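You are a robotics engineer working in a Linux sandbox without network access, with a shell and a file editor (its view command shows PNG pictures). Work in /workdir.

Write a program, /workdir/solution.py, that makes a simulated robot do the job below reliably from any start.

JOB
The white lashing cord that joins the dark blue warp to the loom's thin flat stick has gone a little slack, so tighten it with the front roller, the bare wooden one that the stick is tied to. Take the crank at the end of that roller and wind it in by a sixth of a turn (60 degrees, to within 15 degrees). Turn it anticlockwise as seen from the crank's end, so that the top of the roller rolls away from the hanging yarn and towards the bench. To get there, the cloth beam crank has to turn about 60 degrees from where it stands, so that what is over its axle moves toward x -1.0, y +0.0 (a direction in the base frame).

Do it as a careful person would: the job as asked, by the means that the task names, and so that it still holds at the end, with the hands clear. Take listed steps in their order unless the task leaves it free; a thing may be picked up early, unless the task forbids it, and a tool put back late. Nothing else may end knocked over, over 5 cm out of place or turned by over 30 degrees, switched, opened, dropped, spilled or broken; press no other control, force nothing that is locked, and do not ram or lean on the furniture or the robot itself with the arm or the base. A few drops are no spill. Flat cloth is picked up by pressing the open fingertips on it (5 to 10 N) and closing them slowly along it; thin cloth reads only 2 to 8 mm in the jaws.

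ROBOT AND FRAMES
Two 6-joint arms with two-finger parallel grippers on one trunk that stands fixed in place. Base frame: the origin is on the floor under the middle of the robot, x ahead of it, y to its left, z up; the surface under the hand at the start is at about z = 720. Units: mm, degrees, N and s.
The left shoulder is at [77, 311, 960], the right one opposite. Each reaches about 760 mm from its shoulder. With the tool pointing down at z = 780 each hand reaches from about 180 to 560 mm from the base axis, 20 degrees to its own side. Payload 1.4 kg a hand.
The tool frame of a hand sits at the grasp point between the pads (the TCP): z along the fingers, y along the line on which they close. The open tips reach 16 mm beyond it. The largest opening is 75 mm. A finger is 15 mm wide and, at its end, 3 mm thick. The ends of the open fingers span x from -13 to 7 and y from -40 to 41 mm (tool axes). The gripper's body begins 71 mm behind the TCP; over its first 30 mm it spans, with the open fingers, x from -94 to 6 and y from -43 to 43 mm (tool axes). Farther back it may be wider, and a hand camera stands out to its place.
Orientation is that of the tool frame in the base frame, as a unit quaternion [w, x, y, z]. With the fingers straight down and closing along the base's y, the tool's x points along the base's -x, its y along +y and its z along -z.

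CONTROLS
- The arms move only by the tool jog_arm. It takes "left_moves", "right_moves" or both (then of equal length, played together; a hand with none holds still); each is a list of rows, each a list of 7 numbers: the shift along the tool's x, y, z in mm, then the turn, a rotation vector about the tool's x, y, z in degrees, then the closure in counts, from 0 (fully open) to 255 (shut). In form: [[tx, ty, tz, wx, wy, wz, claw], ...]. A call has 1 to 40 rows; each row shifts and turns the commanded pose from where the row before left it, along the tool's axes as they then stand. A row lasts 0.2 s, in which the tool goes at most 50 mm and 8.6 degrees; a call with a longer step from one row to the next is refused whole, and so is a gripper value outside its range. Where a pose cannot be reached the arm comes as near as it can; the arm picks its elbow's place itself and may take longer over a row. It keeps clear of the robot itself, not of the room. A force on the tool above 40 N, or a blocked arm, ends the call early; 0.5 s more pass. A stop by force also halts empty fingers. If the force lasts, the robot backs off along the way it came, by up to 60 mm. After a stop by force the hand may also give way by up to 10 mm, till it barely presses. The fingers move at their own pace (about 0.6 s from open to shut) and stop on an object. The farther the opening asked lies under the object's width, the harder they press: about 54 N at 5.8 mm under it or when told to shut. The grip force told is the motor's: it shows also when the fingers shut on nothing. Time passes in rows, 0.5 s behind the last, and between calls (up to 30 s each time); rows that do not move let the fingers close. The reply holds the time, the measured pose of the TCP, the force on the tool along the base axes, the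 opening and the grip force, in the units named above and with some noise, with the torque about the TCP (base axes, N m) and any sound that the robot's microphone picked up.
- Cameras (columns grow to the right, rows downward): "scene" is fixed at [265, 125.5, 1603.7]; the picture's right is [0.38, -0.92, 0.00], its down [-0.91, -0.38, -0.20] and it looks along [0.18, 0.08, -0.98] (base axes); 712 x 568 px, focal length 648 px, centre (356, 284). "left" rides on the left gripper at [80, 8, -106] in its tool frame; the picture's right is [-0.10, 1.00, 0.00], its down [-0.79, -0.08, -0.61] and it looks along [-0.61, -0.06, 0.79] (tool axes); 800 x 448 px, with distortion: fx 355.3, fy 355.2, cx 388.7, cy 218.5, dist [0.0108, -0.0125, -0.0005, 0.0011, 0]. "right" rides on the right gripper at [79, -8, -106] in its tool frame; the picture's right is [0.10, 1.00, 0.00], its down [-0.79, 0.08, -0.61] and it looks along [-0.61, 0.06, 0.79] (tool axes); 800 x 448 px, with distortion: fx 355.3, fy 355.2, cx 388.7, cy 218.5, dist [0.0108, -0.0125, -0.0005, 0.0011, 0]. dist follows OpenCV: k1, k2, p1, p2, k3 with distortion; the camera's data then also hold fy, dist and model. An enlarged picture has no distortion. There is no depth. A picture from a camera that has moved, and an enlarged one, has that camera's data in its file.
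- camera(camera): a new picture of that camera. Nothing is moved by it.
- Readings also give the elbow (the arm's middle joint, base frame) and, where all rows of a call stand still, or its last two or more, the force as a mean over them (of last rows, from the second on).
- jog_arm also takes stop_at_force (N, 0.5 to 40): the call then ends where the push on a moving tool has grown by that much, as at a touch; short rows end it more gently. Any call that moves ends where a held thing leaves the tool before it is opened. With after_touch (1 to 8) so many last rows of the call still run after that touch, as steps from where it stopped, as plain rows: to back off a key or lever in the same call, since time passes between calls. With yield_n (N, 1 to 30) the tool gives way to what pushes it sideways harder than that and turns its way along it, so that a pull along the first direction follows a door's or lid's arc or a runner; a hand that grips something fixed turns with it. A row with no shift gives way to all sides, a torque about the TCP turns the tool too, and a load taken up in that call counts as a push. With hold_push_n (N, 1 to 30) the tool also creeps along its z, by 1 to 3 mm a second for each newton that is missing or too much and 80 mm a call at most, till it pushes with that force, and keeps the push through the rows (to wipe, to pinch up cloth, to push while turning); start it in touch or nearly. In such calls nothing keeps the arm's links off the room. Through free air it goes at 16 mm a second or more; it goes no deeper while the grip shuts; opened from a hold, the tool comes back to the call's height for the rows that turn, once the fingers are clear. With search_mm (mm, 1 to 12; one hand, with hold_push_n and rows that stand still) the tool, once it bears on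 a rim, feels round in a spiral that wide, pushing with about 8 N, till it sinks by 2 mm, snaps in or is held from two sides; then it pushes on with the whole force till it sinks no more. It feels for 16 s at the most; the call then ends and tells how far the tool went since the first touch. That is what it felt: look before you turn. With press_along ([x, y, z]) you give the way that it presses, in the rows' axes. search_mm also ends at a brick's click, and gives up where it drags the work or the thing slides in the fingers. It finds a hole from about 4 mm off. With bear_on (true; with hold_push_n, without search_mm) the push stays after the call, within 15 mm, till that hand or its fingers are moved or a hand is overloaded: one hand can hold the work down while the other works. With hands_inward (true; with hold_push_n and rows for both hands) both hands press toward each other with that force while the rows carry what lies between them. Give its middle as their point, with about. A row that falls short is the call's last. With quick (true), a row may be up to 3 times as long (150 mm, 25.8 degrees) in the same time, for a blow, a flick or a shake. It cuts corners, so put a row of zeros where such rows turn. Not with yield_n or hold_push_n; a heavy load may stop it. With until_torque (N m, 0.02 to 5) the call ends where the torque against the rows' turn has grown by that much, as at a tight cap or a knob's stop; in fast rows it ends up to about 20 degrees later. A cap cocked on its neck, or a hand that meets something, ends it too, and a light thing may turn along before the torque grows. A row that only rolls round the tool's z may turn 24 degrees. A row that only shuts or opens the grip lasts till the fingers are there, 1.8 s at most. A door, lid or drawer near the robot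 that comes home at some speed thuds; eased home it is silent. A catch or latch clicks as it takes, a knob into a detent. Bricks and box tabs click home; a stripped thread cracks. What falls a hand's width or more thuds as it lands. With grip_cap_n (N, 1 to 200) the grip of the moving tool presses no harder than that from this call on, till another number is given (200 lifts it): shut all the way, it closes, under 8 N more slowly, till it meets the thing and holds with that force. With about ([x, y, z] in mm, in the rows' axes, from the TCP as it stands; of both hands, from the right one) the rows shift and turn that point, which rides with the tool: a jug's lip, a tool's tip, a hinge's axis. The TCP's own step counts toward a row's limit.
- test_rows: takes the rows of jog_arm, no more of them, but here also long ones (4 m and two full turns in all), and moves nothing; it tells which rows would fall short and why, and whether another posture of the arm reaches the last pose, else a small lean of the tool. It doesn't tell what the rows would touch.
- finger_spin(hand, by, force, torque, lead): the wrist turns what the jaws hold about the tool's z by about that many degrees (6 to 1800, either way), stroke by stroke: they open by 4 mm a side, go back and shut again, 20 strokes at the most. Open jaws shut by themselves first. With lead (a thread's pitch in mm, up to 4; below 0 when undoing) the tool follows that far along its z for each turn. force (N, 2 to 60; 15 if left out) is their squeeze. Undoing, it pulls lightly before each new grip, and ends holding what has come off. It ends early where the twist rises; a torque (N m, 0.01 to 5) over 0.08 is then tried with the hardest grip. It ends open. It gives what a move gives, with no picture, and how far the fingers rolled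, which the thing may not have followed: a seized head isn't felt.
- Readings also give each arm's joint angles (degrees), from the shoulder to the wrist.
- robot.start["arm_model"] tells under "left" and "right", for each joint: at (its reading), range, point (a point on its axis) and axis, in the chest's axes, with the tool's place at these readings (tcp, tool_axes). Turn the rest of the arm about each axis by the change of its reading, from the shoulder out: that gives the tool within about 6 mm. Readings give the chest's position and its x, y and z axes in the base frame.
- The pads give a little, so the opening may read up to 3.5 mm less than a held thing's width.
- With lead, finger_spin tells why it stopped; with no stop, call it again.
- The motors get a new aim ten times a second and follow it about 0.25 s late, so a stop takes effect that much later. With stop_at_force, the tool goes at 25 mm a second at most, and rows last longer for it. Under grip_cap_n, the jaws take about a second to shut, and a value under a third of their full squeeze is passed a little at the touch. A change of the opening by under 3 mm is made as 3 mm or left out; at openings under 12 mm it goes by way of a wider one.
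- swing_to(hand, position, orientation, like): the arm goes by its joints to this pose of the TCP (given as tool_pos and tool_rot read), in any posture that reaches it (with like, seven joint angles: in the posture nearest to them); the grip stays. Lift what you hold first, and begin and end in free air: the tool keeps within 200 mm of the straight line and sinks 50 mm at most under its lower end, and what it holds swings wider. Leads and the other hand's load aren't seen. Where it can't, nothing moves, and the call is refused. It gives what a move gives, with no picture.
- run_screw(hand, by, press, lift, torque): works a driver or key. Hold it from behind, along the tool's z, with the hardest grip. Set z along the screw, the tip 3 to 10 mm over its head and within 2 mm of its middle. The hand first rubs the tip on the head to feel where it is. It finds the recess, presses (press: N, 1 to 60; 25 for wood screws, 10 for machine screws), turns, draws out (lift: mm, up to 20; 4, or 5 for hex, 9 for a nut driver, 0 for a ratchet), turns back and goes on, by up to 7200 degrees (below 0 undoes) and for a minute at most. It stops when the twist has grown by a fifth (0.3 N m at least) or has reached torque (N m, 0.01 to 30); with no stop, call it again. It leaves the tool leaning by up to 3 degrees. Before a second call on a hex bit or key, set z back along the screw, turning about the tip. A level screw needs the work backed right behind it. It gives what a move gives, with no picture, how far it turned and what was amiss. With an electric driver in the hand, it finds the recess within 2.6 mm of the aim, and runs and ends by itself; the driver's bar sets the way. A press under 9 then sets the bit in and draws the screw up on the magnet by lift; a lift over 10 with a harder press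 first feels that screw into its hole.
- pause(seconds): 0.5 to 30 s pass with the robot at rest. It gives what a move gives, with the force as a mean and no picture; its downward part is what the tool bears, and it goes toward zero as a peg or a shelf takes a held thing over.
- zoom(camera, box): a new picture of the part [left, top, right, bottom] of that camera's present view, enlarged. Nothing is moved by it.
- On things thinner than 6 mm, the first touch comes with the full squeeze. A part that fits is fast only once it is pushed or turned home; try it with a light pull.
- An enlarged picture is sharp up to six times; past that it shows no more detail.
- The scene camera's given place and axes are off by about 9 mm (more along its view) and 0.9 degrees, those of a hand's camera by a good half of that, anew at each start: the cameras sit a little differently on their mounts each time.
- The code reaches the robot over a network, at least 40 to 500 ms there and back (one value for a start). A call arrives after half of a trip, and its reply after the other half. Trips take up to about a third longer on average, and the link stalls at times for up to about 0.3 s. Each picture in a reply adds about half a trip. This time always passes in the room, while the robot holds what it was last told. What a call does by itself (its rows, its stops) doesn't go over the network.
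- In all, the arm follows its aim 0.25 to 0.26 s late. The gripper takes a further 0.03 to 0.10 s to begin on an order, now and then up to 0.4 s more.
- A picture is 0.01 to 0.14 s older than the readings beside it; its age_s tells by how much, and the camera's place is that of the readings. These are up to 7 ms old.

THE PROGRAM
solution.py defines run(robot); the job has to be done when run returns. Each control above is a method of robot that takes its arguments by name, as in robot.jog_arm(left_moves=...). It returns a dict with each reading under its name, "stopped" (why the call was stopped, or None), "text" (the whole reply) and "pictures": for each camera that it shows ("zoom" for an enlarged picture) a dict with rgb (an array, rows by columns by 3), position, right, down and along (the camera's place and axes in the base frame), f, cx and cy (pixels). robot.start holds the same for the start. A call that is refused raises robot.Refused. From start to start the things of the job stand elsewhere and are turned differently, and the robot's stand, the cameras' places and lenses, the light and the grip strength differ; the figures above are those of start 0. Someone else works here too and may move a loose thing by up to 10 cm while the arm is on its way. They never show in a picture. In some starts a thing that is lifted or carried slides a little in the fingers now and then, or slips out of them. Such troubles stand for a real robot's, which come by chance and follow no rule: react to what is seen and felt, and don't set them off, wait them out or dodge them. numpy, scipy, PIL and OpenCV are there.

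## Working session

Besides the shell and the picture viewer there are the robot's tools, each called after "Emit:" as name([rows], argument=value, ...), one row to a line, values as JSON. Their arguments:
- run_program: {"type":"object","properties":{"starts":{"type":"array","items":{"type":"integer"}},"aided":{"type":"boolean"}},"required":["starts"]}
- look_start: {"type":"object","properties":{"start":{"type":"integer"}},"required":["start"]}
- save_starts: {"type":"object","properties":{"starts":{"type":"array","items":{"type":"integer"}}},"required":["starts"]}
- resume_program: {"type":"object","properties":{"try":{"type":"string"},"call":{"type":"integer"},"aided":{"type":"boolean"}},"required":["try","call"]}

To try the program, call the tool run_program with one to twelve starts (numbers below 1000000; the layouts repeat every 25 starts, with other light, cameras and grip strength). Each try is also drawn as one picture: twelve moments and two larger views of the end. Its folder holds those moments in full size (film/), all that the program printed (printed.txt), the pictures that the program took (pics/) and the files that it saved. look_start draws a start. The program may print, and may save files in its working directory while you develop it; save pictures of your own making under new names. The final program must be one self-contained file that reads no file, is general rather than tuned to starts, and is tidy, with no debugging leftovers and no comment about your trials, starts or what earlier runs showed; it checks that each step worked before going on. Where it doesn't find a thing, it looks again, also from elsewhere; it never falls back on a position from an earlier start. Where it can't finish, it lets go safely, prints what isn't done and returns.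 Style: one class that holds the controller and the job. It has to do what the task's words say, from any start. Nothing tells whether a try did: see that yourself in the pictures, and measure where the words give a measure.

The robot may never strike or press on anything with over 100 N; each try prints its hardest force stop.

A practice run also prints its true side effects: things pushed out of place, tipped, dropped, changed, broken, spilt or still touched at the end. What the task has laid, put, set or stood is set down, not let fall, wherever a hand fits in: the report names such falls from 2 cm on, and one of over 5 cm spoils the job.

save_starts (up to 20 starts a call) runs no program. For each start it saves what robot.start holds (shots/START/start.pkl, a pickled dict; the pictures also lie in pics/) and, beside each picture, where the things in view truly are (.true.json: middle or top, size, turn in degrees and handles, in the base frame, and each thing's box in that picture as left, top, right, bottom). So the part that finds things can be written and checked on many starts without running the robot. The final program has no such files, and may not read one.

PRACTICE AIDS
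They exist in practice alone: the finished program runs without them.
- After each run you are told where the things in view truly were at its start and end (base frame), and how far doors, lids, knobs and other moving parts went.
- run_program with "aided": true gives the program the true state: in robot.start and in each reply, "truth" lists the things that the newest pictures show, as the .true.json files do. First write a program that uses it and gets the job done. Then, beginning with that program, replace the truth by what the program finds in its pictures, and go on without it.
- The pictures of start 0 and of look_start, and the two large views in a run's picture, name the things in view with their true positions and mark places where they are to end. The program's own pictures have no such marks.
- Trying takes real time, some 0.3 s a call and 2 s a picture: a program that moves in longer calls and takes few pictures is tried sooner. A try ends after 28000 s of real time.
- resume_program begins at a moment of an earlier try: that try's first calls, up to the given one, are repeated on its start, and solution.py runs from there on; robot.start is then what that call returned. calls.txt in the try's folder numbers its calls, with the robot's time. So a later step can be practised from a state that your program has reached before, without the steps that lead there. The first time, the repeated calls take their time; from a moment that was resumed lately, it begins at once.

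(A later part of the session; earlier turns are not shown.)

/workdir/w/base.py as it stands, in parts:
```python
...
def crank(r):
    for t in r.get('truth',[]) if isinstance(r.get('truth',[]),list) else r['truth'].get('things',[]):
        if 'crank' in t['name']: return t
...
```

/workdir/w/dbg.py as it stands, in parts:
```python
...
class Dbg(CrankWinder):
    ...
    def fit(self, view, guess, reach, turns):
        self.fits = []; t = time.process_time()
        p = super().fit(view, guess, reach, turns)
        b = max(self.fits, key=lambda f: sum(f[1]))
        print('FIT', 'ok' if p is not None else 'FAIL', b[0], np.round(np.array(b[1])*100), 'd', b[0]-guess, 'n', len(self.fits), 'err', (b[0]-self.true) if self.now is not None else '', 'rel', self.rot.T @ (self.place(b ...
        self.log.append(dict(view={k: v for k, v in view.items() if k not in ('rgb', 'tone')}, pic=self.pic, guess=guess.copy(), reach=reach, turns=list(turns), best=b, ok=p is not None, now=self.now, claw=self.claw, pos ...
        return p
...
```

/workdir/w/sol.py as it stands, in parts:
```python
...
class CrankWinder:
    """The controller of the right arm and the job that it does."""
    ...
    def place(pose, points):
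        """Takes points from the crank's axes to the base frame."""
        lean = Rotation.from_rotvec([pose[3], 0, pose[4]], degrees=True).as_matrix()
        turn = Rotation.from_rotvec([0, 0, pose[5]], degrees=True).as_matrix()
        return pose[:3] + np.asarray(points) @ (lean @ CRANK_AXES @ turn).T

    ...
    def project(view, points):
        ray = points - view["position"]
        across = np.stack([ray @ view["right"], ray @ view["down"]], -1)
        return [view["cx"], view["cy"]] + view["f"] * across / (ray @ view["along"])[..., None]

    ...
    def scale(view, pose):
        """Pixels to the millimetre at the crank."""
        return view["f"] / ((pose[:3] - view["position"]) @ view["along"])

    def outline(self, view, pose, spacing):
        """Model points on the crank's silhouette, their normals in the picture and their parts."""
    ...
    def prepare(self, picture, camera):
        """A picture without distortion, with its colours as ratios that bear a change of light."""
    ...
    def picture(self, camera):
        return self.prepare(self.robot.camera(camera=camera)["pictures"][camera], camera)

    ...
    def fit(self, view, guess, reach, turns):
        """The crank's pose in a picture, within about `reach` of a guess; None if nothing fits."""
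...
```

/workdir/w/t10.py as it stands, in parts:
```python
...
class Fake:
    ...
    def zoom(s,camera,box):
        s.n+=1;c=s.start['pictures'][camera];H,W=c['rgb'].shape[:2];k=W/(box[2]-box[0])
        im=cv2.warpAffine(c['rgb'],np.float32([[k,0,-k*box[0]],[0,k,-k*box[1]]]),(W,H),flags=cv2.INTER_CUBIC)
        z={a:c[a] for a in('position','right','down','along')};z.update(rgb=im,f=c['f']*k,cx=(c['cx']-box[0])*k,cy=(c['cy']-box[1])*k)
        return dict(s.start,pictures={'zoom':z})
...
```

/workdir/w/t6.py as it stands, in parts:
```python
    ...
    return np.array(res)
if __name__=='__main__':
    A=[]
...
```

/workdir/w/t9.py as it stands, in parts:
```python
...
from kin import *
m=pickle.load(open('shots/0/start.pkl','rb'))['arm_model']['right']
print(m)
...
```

Emit:
run_program(starts=[62,63,65,67,68,69,70,71,72,73,74,81], aided=true)

```text
start 62: the program ran to its end; ended at 47 s after 40 calls; force stops 0; side effects: none; picture: runs/014_start62/film.png
truly, at the start (base frame, mm): cloth beam crank middle [640.0, 322.0, 665.0], turned to -60.0 degrees (shut 0.0, open 360.0); threading hook middle [490.0, -319.0, 724.0], turned -78.0 degrees; long wound shuttle middle [415.0, -518.0, 727.0], turned -88.0 degrees; apron tie middle [660.0, 428.0, 669.0]; apron tie middle [659.0, 590.0, 669.0]; cloth beam pawl middle [669.0, -9.0, 692.0], turned to 1.7 degrees (shut 0.0, open 100.0); pick-up stick middle [572.0, -504.0, 722.0], turned -92.0 degrees; weaving comb middle [497.0, -545.0, 725.0], turned -97.0 degrees; warp stick middle [628.0, -508.0, 721.0], turned -89.0 degrees
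truly, at the end (base frame, mm): cloth beam crank middle [640.0, 322.0, 665.0], turned to -5.6 degrees (shut 0.0, open 360.0); cloth beam pawl middle [671.0, -9.0, 694.0], turned to 5.9 degrees (shut 0.0, open 100.0); apron tie middle [662.0, 65.0, 666.0]; threading hook middle [490.0, -319.0, 724.0], turned -78.0 degrees; apron tie middle [661.0, 233.0, 666.0]; knot tail middle [800.0, 122.0, 628.0]; lashing cord middle [619.0, 229.0, 589.0]; knot tail middle [808.0, 143.0, 629.0]; cone of yarn middle [845.0, -278.0, 805.0], turned 70.0 degrees; knot tail middle [808.0, 173.0, 612.0]; apron tie middle [660.0, 420.0, 666.0]; apron tie middle [659.0, 582.0, 666.0]; marker thread middle [963.0, 93.0, 678.0]; pick-up stick middle [572.0, -504.0, 722.0], turned -92.0 degrees
truly, parts that move: cloth beam crank turns from 0 (shut) to 360 (open) degrees: -60 at the start, -60.1 to -5.6 on the way, -5.6 at the end; cloth beam pawl turns from 0 (shut) to 100 (open) degrees: 1.7 at the start, -0 to 5.9 on the way, 5.9 at the end
The front roller is wound in by 54 degrees. fails 0 grips 1

start 63: the program ran to its end; ended at 49 s after 38 calls; force stops 0; side effects: none; picture: runs/014_start63/film.png
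truly, at the start (base frame, mm): cloth beam crank middle [640.0, 372.0, 665.0], turned to -60.0 degrees (shut 0.0, open 360.0); threading hook middle [490.0, -264.0, 724.0], turned -78.0 degrees; long wound shuttle middle [415.0, -463.0, 727.0], turned -89.0 degrees
truly, at the end (base frame, mm): cloth beam crank middle [640.0, 372.0, 665.0], turned to -5.8 degrees (shut 0.0, open 360.0); cloth beam pawl middle [671.0, 41.0, 694.0], turned to 5.8 degrees (shut 0.0, open 100.0); apron tie middle [662.0, 115.0, 666.0]; threading hook middle [490.0, -264.0, 724.0], turned -78.0 degrees; apron tie middle [661.0, 283.0, 666.0]; knot tail middle [801.0, 171.0, 626.0]; lashing cord middle [619.0, 278.0, 589.0]; cone of yarn middle [845.0, -223.0, 805.0], turned 70.0 degrees; knot tail middle [809.0, 192.0, 628.0]; knot tail middle [809.0, 223.0, 611.0]; pick-up stick middle [572.0, -449.0, 722.0], turned -92.0 degrees; marker thread middle [963.0, 143.0, 678.0]
truly, parts that move: cloth beam crank turns from 0 (shut) to 360 (open) degrees: -60 at the start, -60 to -5.8 on the way, -5.8 at the end; cloth beam pawl turns from 0 (shut) to 100 (open) degrees: 1.7 at the start, -0 to 5.9 on the way, 5.8 at the end
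The front roller is wound in by 54 degrees. fails 0 grips 1

start 65: the program ran to its end; ended at 57 s after 40 calls; force stops 0; side effects: none; picture: runs/014_start65/film.png
truly, at the start (base frame, mm): cloth beam crank middle [640.0, 372.0, 665.0], turned to -60.0 degrees (shut 0.0, open 360.0); threading hook middle [490.0, -273.0, 724.0], turned -78.0 degrees; long wound shuttle middle [415.0, -472.0, 727.0], turned -89.0 degrees; cloth beam pawl middle [669.0, 41.0, 692.0], turned to 1.7 degrees (shut 0.0, open 100.0); pick-up stick middle [572.0, -458.0, 722.0], turned -92.0 degrees; apron tie middle [660.0, 477.0, 669.0]; weaving comb middle [496.0, -499.0, 725.0], turned -97.0 degrees; apron tie middle [659.0, 640.0, 669.0]
truly, at the end (base frame, mm): cloth beam crank middle [640.0, 372.0, 665.0], turned to -3.2 degrees (shut 0.0, open 360.0); cloth beam pawl middle [671.0, 41.0, 694.0], turned to 6.5 degrees (shut 0.0, open 100.0); apron tie middle [662.0, 115.0, 666.0]; threading hook middle [490.0, -273.0, 724.0], turned -78.0 degrees; apron tie middle [661.0, 283.0, 666.0]; knot tail middle [799.0, 171.0, 629.0]; lashing cord middle [619.0, 279.0, 590.0]; knot tail middle [807.0, 193.0, 630.0]; cone of yarn middle [845.0, -232.0, 805.0], turned 70.0 degrees; knot tail middle [808.0, 224.0, 613.0]; apron tie middle [659.0, 470.0, 666.0]; marker thread middle [963.0, 143.0, 678.0]; apron tie middle [658.0, 632.0, 666.0]; pick-up stick middle [572.0, -458.0, 722.0], turned -92.0 degrees
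truly, parts that move: cloth beam crank turns from 0 (shut) to 360 (open) degrees: -60 at the start, -60.1 to -3.2 on the way, -3.2 at the end; cloth beam pawl turns from 0 (shut) to 100 (open) degrees: 1.7 at the start, -0 to 6.5 on the way, 6.5 at the end
The front roller is wound in by 56 degrees. fails 0 grips 1

start 67: the program ran to its end; ended at 43 s after 40 calls; force stops 0; side effects: none; picture: runs/014_start67/film.png
truly, at the start (base frame, mm): cloth beam crank middle [640.0, 372.0, 665.0], turned to -60.0 degrees (shut 0.0, open 360.0); threading hook middle [490.0, -270.0, 724.0], turned -78.0 degrees; apron tie middle [663.0, 122.0, 668.0]; cloth beam pawl middle [669.0, 41.0, 692.0], turned to 1.7 degrees (shut 0.0, open 100.0); apron tie middle [661.0, 276.0, 668.0]; lashing cord middle [619.0, 278.0, 589.0]; long wound shuttle middle [415.0, -469.0, 727.0], turned -89.0 degrees
truly, at the end (base frame, mm): cloth beam crank middle [640.0, 372.0, 665.0], turned to -7.5 degrees (shut 0.0, open 360.0); cloth beam pawl middle [671.0, 41.0, 693.0], turned to 5.2 degrees (shut 0.0, open 100.0); apron tie middle [662.0, 115.0, 666.0]; threading hook middle [490.0, -270.0, 724.0], turned -78.0 degrees; apron tie middle [661.0, 282.0, 666.0]; knot tail middle [801.0, 171.0, 626.0]; lashing cord middle [619.0, 278.0, 589.0]; knot tail middle [809.0, 192.0, 628.0]; cone of yarn middle [845.0, -229.0, 805.0], turned 70.0 degrees; knot tail middle [809.0, 223.0, 611.0]; marker thread middle [963.0, 143.0, 678.0]; pick-up stick middle [572.0, -455.0, 722.0], turned -92.0 degrees
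truly, parts that move: cloth beam crank turns from 0 (shut) to 360 (open) degrees: -60 at the start, -60 to -7.5 on the way, -7.5 at the end; cloth beam pawl turns from 0 (shut) to 100 (open) degrees: 1.7 at the start, 0.1 to 5.6 on the way, 5.2 at the end
The front roller is wound in by 58 degrees. fails 0 grips 1

start 68: the program ran to its end; ended at 49 s after 37 calls; force stops 0; side effects: none; picture: runs/014_start68/film.png
truly, at the start (base frame, mm): cloth beam crank middle [640.0, 322.0, 665.0], turned to -60.0 degrees (shut 0.0, open 360.0); threading hook middle [490.0, -331.0, 724.0], turned -78.0 degrees
truly, at the end (base frame, mm): cloth beam crank middle [640.0, 322.0, 665.0], turned to -4.7 degrees (shut 0.0, open 360.0); cloth beam pawl middle [671.0, -9.0, 694.0], turned to 6.1 degrees (shut 0.0, open 100.0); apron tie middle [662.0, 65.0, 666.0]; threading hook middle [490.0, -331.0, 724.0], turned -78.0 degrees; apron tie middle [661.0, 233.0, 666.0]; knot tail middle [801.0, 121.0, 626.0]; lashing cord middle [619.0, 228.0, 589.0]; knot tail middle [809.0, 143.0, 628.0]; cone of yarn middle [845.0, -290.0, 805.0], turned 70.0 degrees; knot tail middle [809.0, 172.0, 612.0]
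truly, parts that move: cloth beam crank turns from 0 (shut) to 360 (open) degrees: -60 at the start, -60 to -4.7 on the way, -4.7 at the end; cloth beam pawl turns from 0 (shut) to 100 (open) degrees: 1.7 at the start, -0 to 6.1 on the way, 6.1 at the end
The front roller is wound in by 54 degrees. fails 0 grips 1

start 69: the program ran to its end; ended at 45 s after 39 calls; force stops 0; side effects: none; picture: runs/014_start69/film.png
truly, at the start (base frame, mm): cloth beam crank middle [640.0, 372.0, 665.0], turned to -60.0 degrees (shut 0.0, open 360.0); threading hook middle [490.0, -261.0, 724.0], turned -78.0 degrees; long wound shuttle middle [415.0, -460.0, 727.0], turned -89.0 degrees; pick-up stick middle [572.0, -446.0, 722.0], turned -92.0 degrees; weaving comb middle [496.0, -487.0, 725.0], turned -97.0 degrees; warp stick middle [628.0, -450.0, 721.0], turned -90.0 degrees
truly, at the end (base frame, mm): cloth beam crank middle [640.0, 372.0, 665.0], turned to -5.9 degrees (shut 0.0, open 360.0); cloth beam pawl middle [671.0, 41.0, 694.0], turned to 5.8 degrees (shut 0.0, open 100.0); apron tie middle [662.0, 115.0, 666.0]; threading hook middle [490.0, -261.0, 724.0], turned -78.0 degrees; apron tie middle [661.0, 283.0, 666.0]; knot tail middle [800.0, 171.0, 627.0]; lashing cord middle [619.0, 278.0, 589.0]; knot tail middle [809.0, 192.0, 628.0]; cone of yarn middle [845.0, -220.0, 805.0], turned 70.0 degrees; knot tail middle [809.0, 224.0, 612.0]; pick-up stick middle [572.0, -446.0, 722.0], turned -92.0 degrees
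truly, parts that move: cloth beam crank turns from 0 (shut) to 360 (open) degrees: -60 at the start, -60 to -5.9 on the way, -5.9 at the end; cloth beam pawl turns from 0 (shut) to 100 (open) degrees: 1.7 at the start, -0 to 6 on the way, 5.8 at the end
The front roller is wound in by 54 degrees. fails 0 grips 1

start 70: the program ran to its end; ended at 36 s after 40 calls; force stops 0; side effects: none; picture: runs/014_start70/film.png
truly, at the start (base frame, mm): cloth beam crank middle [640.0, 322.0, 665.0], turned to -60.0 degrees (shut 0.0, open 360.0); threading hook middle [490.0, -406.0, 724.0], turned -78.0 degrees
truly, at the end (base frame, mm): cloth beam crank middle [640.0, 322.0, 665.0], turned to -5.3 degrees (shut 0.0, open 360.0); cloth beam pawl middle [671.0, -9.0, 694.0], turned to 5.9 degrees (shut 0.0, open 100.0); apron tie middle [662.0, 65.0, 666.0]; threading hook middle [490.0, -406.0, 724.0], turned -78.0 degrees; apron tie middle [661.0, 233.0, 666.0]; knot tail middle [801.0, 121.0, 626.0]; lashing cord middle [619.0, 228.0, 589.0]; knot tail middle [809.0, 143.0, 628.0]; knot tail middle [809.0, 172.0, 612.0]; cone of yarn middle [845.0, -365.0, 805.0], turned 70.0 degrees; marker thread middle [963.0, 93.0, 678.0]
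truly, parts that move: cloth beam crank turns from 0 (shut) to 360 (open) degrees: -60 at the start, -60.1 to -5.3 on the way, -5.3 at the end; cloth beam pawl turns from 0 (shut) to 100 (open) degrees: 1.7 at the start, -0 to 5.9 on the way, 5.9 at the end
The front roller is wound in by 54 degrees. fails 0 grips 1

start 71: the program ran to its end; ended at 44 s after 38 calls; force stops 0; side effects: none; picture: runs/014_start71/film.png
truly, at the start (base frame, mm): cloth beam crank middle [640.0, 372.0, 665.0], turned to -60.0 degrees (shut 0.0, open 360.0); threading hook middle [490.0, -266.0, 724.0], turned -78.0 degrees; long wound shuttle middle [415.0, -465.0, 727.0], turned -89.0 degrees; pick-up stick middle [572.0, -451.0, 722.0], turned -92.0 degrees; weaving comb middle [496.0, -492.0, 725.0], turned -97.0 degrees; apron tie middle [660.0, 477.0, 669.0]; apron tie middle [659.0, 640.0, 669.0]; warp stick middle [628.0, -455.0, 721.0], turned -90.0 degrees
truly, at the end (base frame, mm): cloth beam crank middle [640.0, 372.0, 665.0], turned to -5.3 degrees (shut 0.0, open 360.0); cloth beam pawl middle [671.0, 41.0, 694.0], turned to 6.0 degrees (shut 0.0, open 100.0); apron tie middle [662.0, 115.0, 666.0]; threading hook middle [490.0, -266.0, 724.0], turned -78.0 degrees; apron tie middle [661.0, 283.0, 666.0]; knot tail middle [800.0, 171.0, 627.0]; lashing cord middle [619.0, 278.0, 589.0]; knot tail middle [809.0, 192.0, 628.0]; cone of yarn middle [845.0, -225.0, 805.0], turned 70.0 degrees; knot tail middle [809.0, 223.0, 611.0]; apron tie middle [660.0, 470.0, 666.0]; apron tie middle [659.0, 632.0, 666.0]; pick-up stick middle [572.0, -451.0, 722.0], turned -92.0 degrees
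truly, parts that move: cloth beam crank turns from 0 (shut) to 360 (open) degrees: -60 at the start, -60 to -5.3 on the way, -5.3 at the end; cloth beam pawl turns from 0 (shut) to 100 (open) degrees: 1.7 at the start, -0 to 6.2 on the way, 6 at the end
The front roller is wound in by 54 degrees. fails 0 grips 1

start 72: the program ran to its end; ended at 40 s after 38 calls; force stops 0; side effects: none; picture: runs/014_start72/film.png
truly, at the start (base frame, mm): cloth beam crank middle [640.0, 372.0, 665.0], turned to -60.0 degrees (shut 0.0, open 360.0); threading hook middle [490.0, -261.0, 724.0], turned -78.0 degrees; long wound shuttle middle [415.0, -460.0, 727.0], turned -89.0 degrees; apron tie middle [660.0, 477.0, 669.0]; apron tie middle [659.0, 640.0, 669.0]
truly, at the end (base frame, mm): cloth beam crank middle [640.0, 372.0, 665.0], turned to -5.8 degrees (shut 0.0, open 360.0); cloth beam pawl middle [671.0, 41.0, 694.0], turned to 5.8 degrees (shut 0.0, open 100.0); apron tie middle [662.0, 115.0, 666.0]; apron tie middle [661.0, 283.0, 666.0]; knot tail middle [801.0, 171.0, 626.0]; lashing cord middle [619.0, 278.0, 589.0]; cone of yarn middle [845.0, -220.0, 805.0], turned 70.0 degrees; knot tail middle [809.0, 192.0, 628.0]; knot tail middle [809.0, 223.0, 612.0]; apron tie middle [660.0, 470.0, 666.0]; pick-up stick middle [572.0, -446.0, 722.0], turned -92.0 degrees; marker thread middle [963.0, 143.0, 678.0]; apron tie middle [659.0, 632.0, 666.0]
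truly, parts that move: cloth beam crank turns from 0 (shut) to 360 (open) degrees: -60 at the start, -60 to -5.8 on the way, -5.8 at the end; cloth beam pawl turns from 0 (shut) to 100 (open) degrees: 1.7 at the start, 1.6 to 6.5 on the way, 5.8 at the end
The front roller is wound in by 54 degrees. fails 0 grips 1

start 73: the program ran to its end; ended at 39 s after 41 calls; force stops 0; side effects: none; picture: runs/014_start73/film.png
truly, at the start (base frame, mm): cloth beam crank middle [640.0, 322.0, 665.0], turned to -60.0 degrees (shut 0.0, open 360.0); threading hook middle [490.0, -406.0, 724.0], turned -78.0 degrees
truly, at the end (base frame, mm): cloth beam crank middle [640.0, 322.0, 665.0], turned to -6.5 degrees (shut 0.0, open 360.0); cloth beam pawl middle [671.0, -9.0, 693.0], turned to 5.6 degrees (shut 0.0, open 100.0); apron tie middle [662.0, 65.0, 666.0]; threading hook middle [490.0, -406.0, 724.0], turned -78.0 degrees; apron tie middle [661.0, 233.0, 666.0]; knot tail middle [801.0, 121.0, 626.0]; lashing cord middle [619.0, 228.0, 589.0]; knot tail middle [809.0, 142.0, 628.0]; knot tail middle [809.0, 173.0, 611.0]; cone of yarn middle [845.0, -365.0, 805.0], turned 70.0 degrees
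truly, parts that move: cloth beam crank turns from 0 (shut) to 360 (open) degrees: -60 at the start, -60 to -6.5 on the way, -6.5 at the end; cloth beam pawl turns from 0 (shut) to 100 (open) degrees: 1.7 at the start, -0 to 5.8 on the way, 5.6 at the end
The front roller is wound in by 54 degrees. fails 0 grips 1

start 74: the program ran to its end; ended at 41 s after 40 calls; force stops 0; side effects: none; picture: runs/014_start74/film.png
truly, at the start (base frame, mm): cloth beam crank middle [640.0, 372.0, 665.0], turned to -60.0 degrees (shut 0.0, open 360.0); threading hook middle [490.0, -266.0, 724.0], turned -78.0 degrees; long wound shuttle middle [415.0, -465.0, 727.0], turned -89.0 degrees; pick-up stick middle [572.0, -451.0, 722.0], turned -92.0 degrees; weaving comb middle [496.0, -492.0, 725.0], turned -97.0 degrees; warp stick middle [628.0, -455.0, 721.0], turned -90.0 degrees; apron tie middle [660.0, 477.0, 669.0]; warp stick middle [659.0, -461.0, 721.0], turned -90.0 degrees; apron tie middle [659.0, 640.0, 669.0]; cloth beam pawl middle [669.0, 41.0, 692.0], turned to 1.7 degrees (shut 0.0, open 100.0); warp stick middle [690.0, -467.0, 721.0], turned -90.0 degrees
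truly, at the end (base frame, mm): cloth beam crank middle [640.0, 372.0, 665.0], turned to -3.5 degrees (shut 0.0, open 360.0); cloth beam pawl middle [671.0, 41.0, 694.0], turned to 6.5 degrees (shut 0.0, open 100.0); apron tie middle [662.0, 115.0, 666.0]; threading hook middle [490.0, -266.0, 724.0], turned -78.0 degrees; apron tie middle [661.0, 283.0, 666.0]; knot tail middle [801.0, 171.0, 626.0]; lashing cord middle [619.0, 278.0, 589.0]; knot tail middle [809.0, 192.0, 628.0]; cone of yarn middle [845.0, -225.0, 805.0], turned 70.0 degrees; knot tail middle [808.0, 223.0, 613.0]; apron tie middle [659.0, 470.0, 666.0]; apron tie middle [658.0, 632.0, 666.0]; pick-up stick middle [572.0, -451.0, 722.0], turned -92.0 degrees; marker thread middle [963.0, 143.0, 678.0]
truly, parts that move: cloth beam crank turns from 0 (shut) to 360 (open) degrees: -60 at the start, -60 to -3.5 on the way, -3.5 at the end; cloth beam pawl turns from 0 (shut) to 100 (open) degrees: 1.7 at the start, -0 to 6.5 on the way, 6.5 at the end
The front roller is wound in by 55 degrees. fails 0 grips 1

start 81: the program ran to its end; ended at 63 s after 45 calls; force stops 0; side effects: none; picture: runs/014_start81/film.png
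truly, at the start (base frame, mm): cloth beam crank middle [690.0, 372.0, 665.0], turned to -60.0 degrees (shut 0.0, open 360.0); threading hook middle [540.0, -272.0, 724.0], turned -78.0 degrees; long wound shuttle middle [465.0, -471.0, 727.0], turned -89.0 degrees; weaving comb middle [546.0, -498.0, 725.0], turned -97.0 degrees; apron tie middle [710.0, 477.0, 669.0]; pick-up stick middle [622.0, -457.0, 722.0], turned -92.0 degrees
truly, at the end (base frame, mm): cloth beam crank middle [690.0, 372.0, 665.0], turned to -3.7 degrees (shut 0.0, open 360.0); cloth beam pawl middle [721.0, 41.0, 694.0], turned to 6.4 degrees (shut 0.0, open 100.0); apron tie middle [712.0, 115.0, 666.0]; threading hook middle [540.0, -272.0, 724.0], turned -78.0 degrees; knot tail middle [849.0, 171.0, 629.0]; cone of yarn middle [895.0, -231.0, 805.0], turned 70.0 degrees; apron tie middle [711.0, 283.0, 666.0]; knot tail middle [858.0, 193.0, 630.0]; lashing cord middle [669.0, 278.0, 590.0]; knot tail middle [858.0, 223.0, 613.0]; pick-up stick middle [622.0, -457.0, 722.0], turned -92.0 degrees; warp stick middle [678.0, -461.0, 721.0], turned -90.0 degrees; apron tie middle [709.0, 470.0, 666.0]; warp stick middle [709.0, -467.0, 721.0], turned -90.0 degrees; cone of yarn middle [905.0, -371.0, 805.0], turned 70.0 degrees; marker thread middle [1013.0, 143.0, 678.0]
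truly, parts that move: cloth beam crank turns from 0 (shut) to 360 (open) degrees: -60 at the start, -60 to -3.7 on the way, -3.7 at the end; cloth beam pawl turns from 0 (shut) to 100 (open) degrees: 1.7 at the start, 0.2 to 6.4 on the way, 6.4 at the end
The front roller is wound in by 56 degrees. fails 1 grips 1
```

```bash
cd /workdir && python3 w/stats_.py 'runs/014_*'; grep FIT runs/014_start67/trace.txt | cut -c1-220; echo; grep -B1 -A1 FAIL runs/014_start81/trace.txt runs/013_start61/trace.txt | cut -c1-260
```

```text
014_start62   scene [ 8.2 13.6  3.9  1.8] pitch 5.0 (4.4..5.9) clear 45 el 75 dip 44 rely -4..5 relx -2..3 share [95. 76.] ['True [-2.4  0.4  9.9]']
014_start63   scene [ -5.   -8.9  -2.3 -17.6] pitch 2.5 (-2.4..3.0) clear 41 el 65 dip 44 rely -2..2 relx -1..2 share [88. 91.] ['True [ 1.4  0.7 -8. ]']
014_start65   scene [-11.3 -11.6   8.4   1.3] pitch 0.4 (-0.7..1.4) clear 36 el 61 dip 44 rely -4..7 relx -1..5 share [79. 89.] ['True [ 8.6  2.5 -1.5]']
014_start67   scene [-15.5 -15.2   3.4  -1. ] pitch 0.9 (-3.0..6.1) clear 30 el 64 dip 44 rely -2..3 relx -1..3 share [77. 86.] ['True [ 3.5 -6.4 -3.6]']
014_start68   scene [-13.7   8.2  33.1  -0.2] pitch 2.3 (1.2..4.1) clear 41 el 72 dip 44 rely -2..4 relx -0..2 share [87. 76.] ['True [-6.4  0.7 -3.4]']
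014_start69   scene [-11.2  10.4  -5.9  -0.6] pitch 2.8 (2.2..4.2) clear 41 el 64 dip 44 rely -4..4 relx -2..2 share [95. 94.] ['True [-4.1 -3.9 -0.5]']
014_start70   scene [  2.9 -17.3 -15.8   1.7] pitch 5.1 (4.6..5.9) clear 48 el 73 dip 44 rely -2..4 relx -1..3 share [87. 84.] ['True [ 3.9 -2.5  2.2]']
014_start71   scene [13.3  2.7 -2.   0.9] pitch -0.3 (-1.1..3.1) clear 35 el 61 dip 44 rely -6..3 relx -2..4 share [85. 93.] ['True [ 4.5  1.8 -6.8]']
014_start72   scene [11.   0.7  9.5 -0.1] pitch -4.2 (-4.6..-2.7) clear 22 el 57 dip 44 rely -3..3 relx -1..4 share [94. 67.] ['True [-0.8 -2.2  6.9]']
014_start73   scene [ 16.3  -6.1 -11.1   0.4] pitch 3.1 (2.5..4.9) clear 41 el 71 dip 44 rely -6..4 relx -2..4 share [88. 85.] ['True [-4.8  1.9  0.3]']
014_start74   scene [11.7  2.3  0.8  2. ] pitch 2.5 (1.6..5.1) clear 43 el 64 dip 44 rely -6..5 relx -2..5 share [97. 69.] ['True [ 0.3 -1.1  0.6]']
014_start81   scene [ 6.   0.4 13.8  0.5] pitch 5.1 (3.5..8.7) clear 43 el 29 dip 40 rely -4..7 relx -1..3 share [86. 83.] ['True [ 2.5  0.2 -0.2]']
FIT ok [624.5 -13.2 668.4  -0.5   0.5 209. ] [ 97. 100.] d [-1.1  2.4  5.5 -0.5  0.5 -1. ] n 6 err [-15.5 -15.2   3.4  -0.5   0.5  -1. ] rel [-297.2   85.2  335.6] cpu 0.4
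FIT ok [640.2  16.4 667.8   1.3   1.5 216.1] [99. 86.] d [15.8 29.5 -0.6  1.8  1.   7.1] n 6 err [ 0.2 14.4  2.8  1.3  1.5  6.1] rel [-12.2 -31.2 174.4] cpu 0.2
FIT ok [640.8   6.9 667.9   2.8   2.  207. ] [88. 98.] d [ 0.6 -9.5  0.1  1.5  0.5 -9.1] n 6 err [ 0.8  4.9  2.9  2.8  2.  -3. ] rel [-10.2  -1.8  40.5] cpu 0.1
FIT ok [640.2   5.2 668.3   2.6   2.1 208. ] [95. 98.] d [-0.6 -1.7  0.5 -0.2  0.1  1. ] n 6 err [ 0.2  3.2  3.3  2.6  2.1 -2. ] rel [-2.5  1.4 19. ] cpu 0.1
FIT ok [640.    4.7 668.2   2.9   2.3 207.6] [ 89. 100.] d [-0.2 -0.6 -0.2  0.3  0.2 -0.4] n 6 err [ 0.   2.7  3.2  2.9  2.3 -2.4] rel [0.4 0.6 5.2] cpu 0.2
FIT ok [639.9   3.9 668.5   1.7   1.8 219.6] [96. 98.] d [-0.1 -0.8  0.3 -1.1 -0.5  2.5] n 6 err [-0.1  1.9  3.5  1.7  1.8  0.8] rel [-0.   0.6  3.8] cpu 0.2
FIT ok [640.1   3.4 668.3   1.9   2.  236.4] [97. 98.] d [ 0.3 -0.5 -0.2  0.2  0.2  0.1] n 6 err [0.1 1.4 3.3 1.9 2.  0.3] rel [-0.   0.7  1.5] cpu 0.2
FIT ok [639.7   3.1 668.8   1.9   2.  252.2] [97. 97.] d [-0.4 -0.4  0.5  0.  -0.   0.8] n 6 err [-0.3  1.1  3.8  1.9  2.   1. ] rel [ 0.5  0.5 -1.2] cpu 0.2
FIT ok [639.5   2.8 668.7   1.9   1.9 256.5] [98. 94.] d [-0.2 -0.3 -0.  -0.  -0.1 -0.4] n 6 err [-0.5  0.8  3.7  1.9  1.9  0.9] rel [ 0.5  0.3 -2.3] cpu 0.2
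FIT ok [639.6   2.8 668.7   1.9   1.9 260.6] [97. 97.] d [ 0.1 -0.  -0.1  0.   0.   0.4] n 6 err [-0.4  0.8  3.7  1.9  1.9  1. ] rel [ 0.6  0.2 -2.6] cpu 0.2
FIT ok [639.5   2.5 668.7   1.9   1.9 263.6] [97. 93.] d [-0.2 -0.2  0.  -0.   0.  -0.4] n 6 err [-0.5  0.5  3.7  1.9  1.9  1.1] rel [ 0.4  0.3 -3.5] cpu 0.2
FIT ok [642.6  13.4 665.2   1.9   0.9 265.4] [77. 94.] d [ 3.1 10.9 -3.4  0.  -1.   1.8] n 6 err [ 2.6 11.4  0.2  1.9  0.9  2.9] rel [-33.5 -50.  158.1] cpu 0.1

runs/014_start81/trace.txt-  jog 7 t 59.5 sum [  42.2   41.6 -105.7   -2.4    0.4    0.7] pos [615.   -3.8 800.2] dip 40.2 el 86.8 F [7.9, 3.2, -4.6] gap 74.5 rel [-40.3 -50.8 149.3] now -3.7  
runs/014_start81/trace.txt:FIT FAIL [695.   16.5 685.1   2.7  -0.9 270.6] [94. 61.] d [-4.8  9.6 -2.6 -0.2 -0.5  0.9] n 12 err [ 5.  14.5 20.1  2.7 -0.9  4.3] rel [-30.7 -55.8 148.8] cpu 0.4
runs/014_start81/trace.txt-  jog 2 t 61.9 sum [-30.8 -14.8   6.4   0.8  -0.2  -0. ] pos [611.8 -32.6 781.6] dip 41.1 el 91.4 F [5.1, 2.4, -2.5] gap 74.5 rel [ -9.1 -32.3 144.6] now -3.7  
--
runs/013_start61/trace.txt-  jog 7 t 46.7 sum [  43.7   37.3 -107.1   -2.     0.4    0.3] pos [612.3 -63.1 788.9] dip 44.2 el 93.2 F [4.2, 2.0, -2.7] gap 75.0 rel [-41.8 -49.1 153.4] now -5.4  
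runs/013_start61/trace.txt:FIT FAIL [695.1 -38.7 666.1   5.4  -2.5 264.7] [91. 57.] d [ 0.2 14.6 -4.2 -0.4 -0.5  1. ] n 12 err [ 5.1  9.3  1.1  5.4 -2.5  0.1] rel [-28.  -51.9 158.7] cpu 0.4
runs/013_start61/trace.txt-  jog 2 t 48.4 sum [-30.8 -15.2   8.4   0.8  -0.6  -0.1] pos [611.2 -89.3 776.7] dip 44.3 el 96.3 F [0.0, 0.0, 0.4] gap 75.0 rel [-12.6 -39.4 150. ] now -5.4  
runs/013_start61/trace.txt-  jog 1 t 49.3 sum [-3.7 -5.8  4.6  0.7  0.3 -0.3] pos [611.  -92.4 771. ] dip 44.7 el 96.3 F [-3.1, -0.9, 2.4] gap 75.0 rel [ -9.3 -34.1 146.9] now -5.4  
runs/013_start61/trace.txt:FIT FAIL [696.6 -43.6 668.3   5.2  -2.7 264.3] [92. 54.] d [ 1.7  9.7 -2.1 -0.6 -0.7  0.5] n 12 err [ 6.6  4.4  3.3  5.2 -2.7 -0.3] rel [ -0.2 -34.3 150.6] cpu 0.4
runs/013_start61/trace.txt-  jog 5 t 51.7 sum [ 62.8  23.2 -49.9   0.3   0.1  -0.1] pos [581.6 -42.2 810.8] dip 46.8 el 97.2 F [0.8, -0.2, -3.1] gap 75.0 rel [-65.6 -35.5 189.7] now -5.4  
```

```bash
cd /workdir && cat > w/t12.py <<'E'
import sys,glob,pickle;sys.path.insert(0,'w')
import numpy as np,cv2
from sol import *
class R: start=pickle.load(open('shots/0/start.pkl','rb'))
def load(run):
    d=pickle.load(open(f'runs/{run}/log.pkl','rb'));return d['log'],d['shift']
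def view(w,e,shift):
    w.rot=e['rot'];w.pos=e['pos'];w.camera_shift=shift
    v=w.prepare(*e['pic']);v.update(e['view']);return v
def draw(w,v,pose,size=420,label=''):
    s=w.scale(v,pose);c=w.project(v,w.place(pose,[8,0,8]));h=55*s;k=size/(2*h)
    M=np.array([[k,0,size/2-k*c[0]],[0,k,size/2-k*c[1]]])
    o=cv2.warpAffine(np.clip(v['rgb'],0,255).astype('u1')[...,::-1],M,(size,size),flags=cv2.INTER_CUBIC)
    pts,n,part=w.outline(v,pose,3)
    for q in w.project(v,w.place(pose,pts)): cv2.circle(o,tuple(int(z) for z in np.rint(M@np.r_[q,1])),1,(0,255,0),-1)
    cv2.putText(o,label,(4,16),0,.5,(0,255,255),1);return o
def sheet(ims,n,f):
    ims=ims+[np.zeros_like(ims[0])]*(-len(ims)%n)
    cv2.imwrite(f,np.vstack([np.hstack(ims[i:i+n]) for i in range(0,len(ims),n)]))
if __name__=='__main__':
    w=CrankWinder(R);ims=[]
    for run,idx in (('014_start67',(1,2,4,5)),('014_start81',(-2,)),('013_start61',(-3,-2)),('013_start58',(0,)),('013_start55',(0,)),('014_start63',(0,)),('014_start72',(-1,)),('013_start53',(1,))):
        L,sh=load(run)
        for i in idx:
            e=L[i];v=view(w,e,sh);ims.append(draw(w,v,e['best'][0],label=f"{run} {i} {e['best'][0][5]-270-e['now']:.1f} {np.round(e['best'][1],2)}"))
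    sheet(ims,4,'w/a.png')
E
python3 w/t12.py
```

```text
(no output)
```

View /workdir/w/a.png

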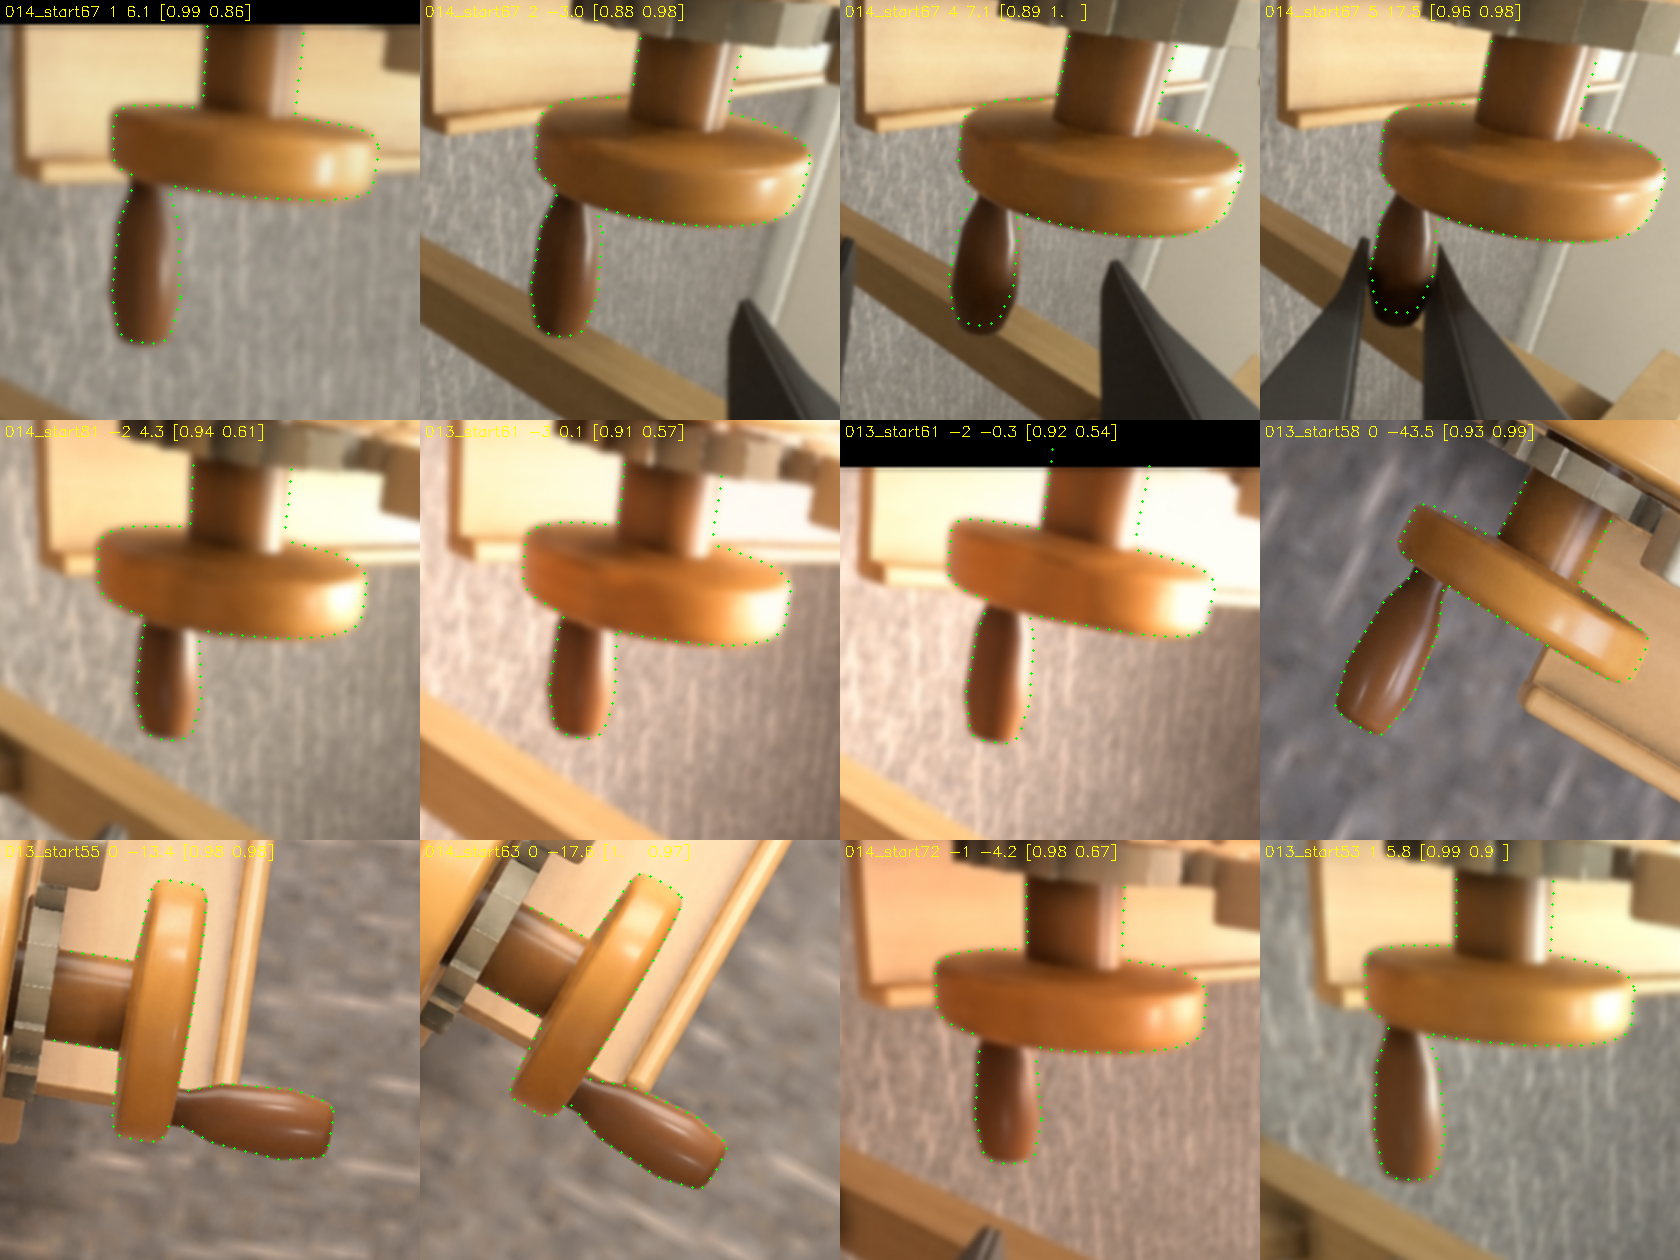

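```bash
cd /workdir && cat > w/zoomtest.py <<'E'


class Z(Dbg):
    def watch(self, reach=10, turns=(-8, 0, 8)):
        guess = self.crank.copy()
        view = self.picture("right")
        pose = self.fit(view, guess, reach, turns)
        size = np.array(view["rgb"].shape[1::-1])
        at = guess if pose is None else pose
        middle = self.project(view, self.place(at, [0, 0, 8]))
        half = np.minimum(55 * self.scale(view, at) / size[1], 0.5) * size
        middle = np.clip(middle, half, size - half)
        box = [int(edge) for edge in np.r_[middle - half, middle + half]]
        z = self.prepare(self.robot.zoom(camera='right', box=box)["pictures"]["zoom"], 'right')
        print('ZOOM', z['rgb'].shape, z['f'] / view['f'], end=' ')
        self.fit(z, guess, reach, turns)
        if pose is not None: self.crank = pose.copy()
        return pose is not None
def run(robot):
    w = Z(robot)
    import contextlib, io
    buf = io.StringIO()
    try:
        with contextlib.redirect_stdout(buf): w.run()
    finally:
        open('trace.txt', 'w').write(buf.getvalue()); print(buf.getvalue().splitlines()[-1], 'fails', buf.getvalue().count('FAIL'), 'grips', buf.getvalue().count('WIND'))
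        pickle.dump(dict(log=w.log, shift=w.camera_shift), open('log.pkl', 'wb'))
E
sed -i 's/best=b, ok/best=(b[0].copy(), b[1]), ok/' w/dbg.py
cat w/sol.py w/dbg.py w/zoomtest.py > solution.py; python3 -c "import solution"
```

```text
(no output)
```

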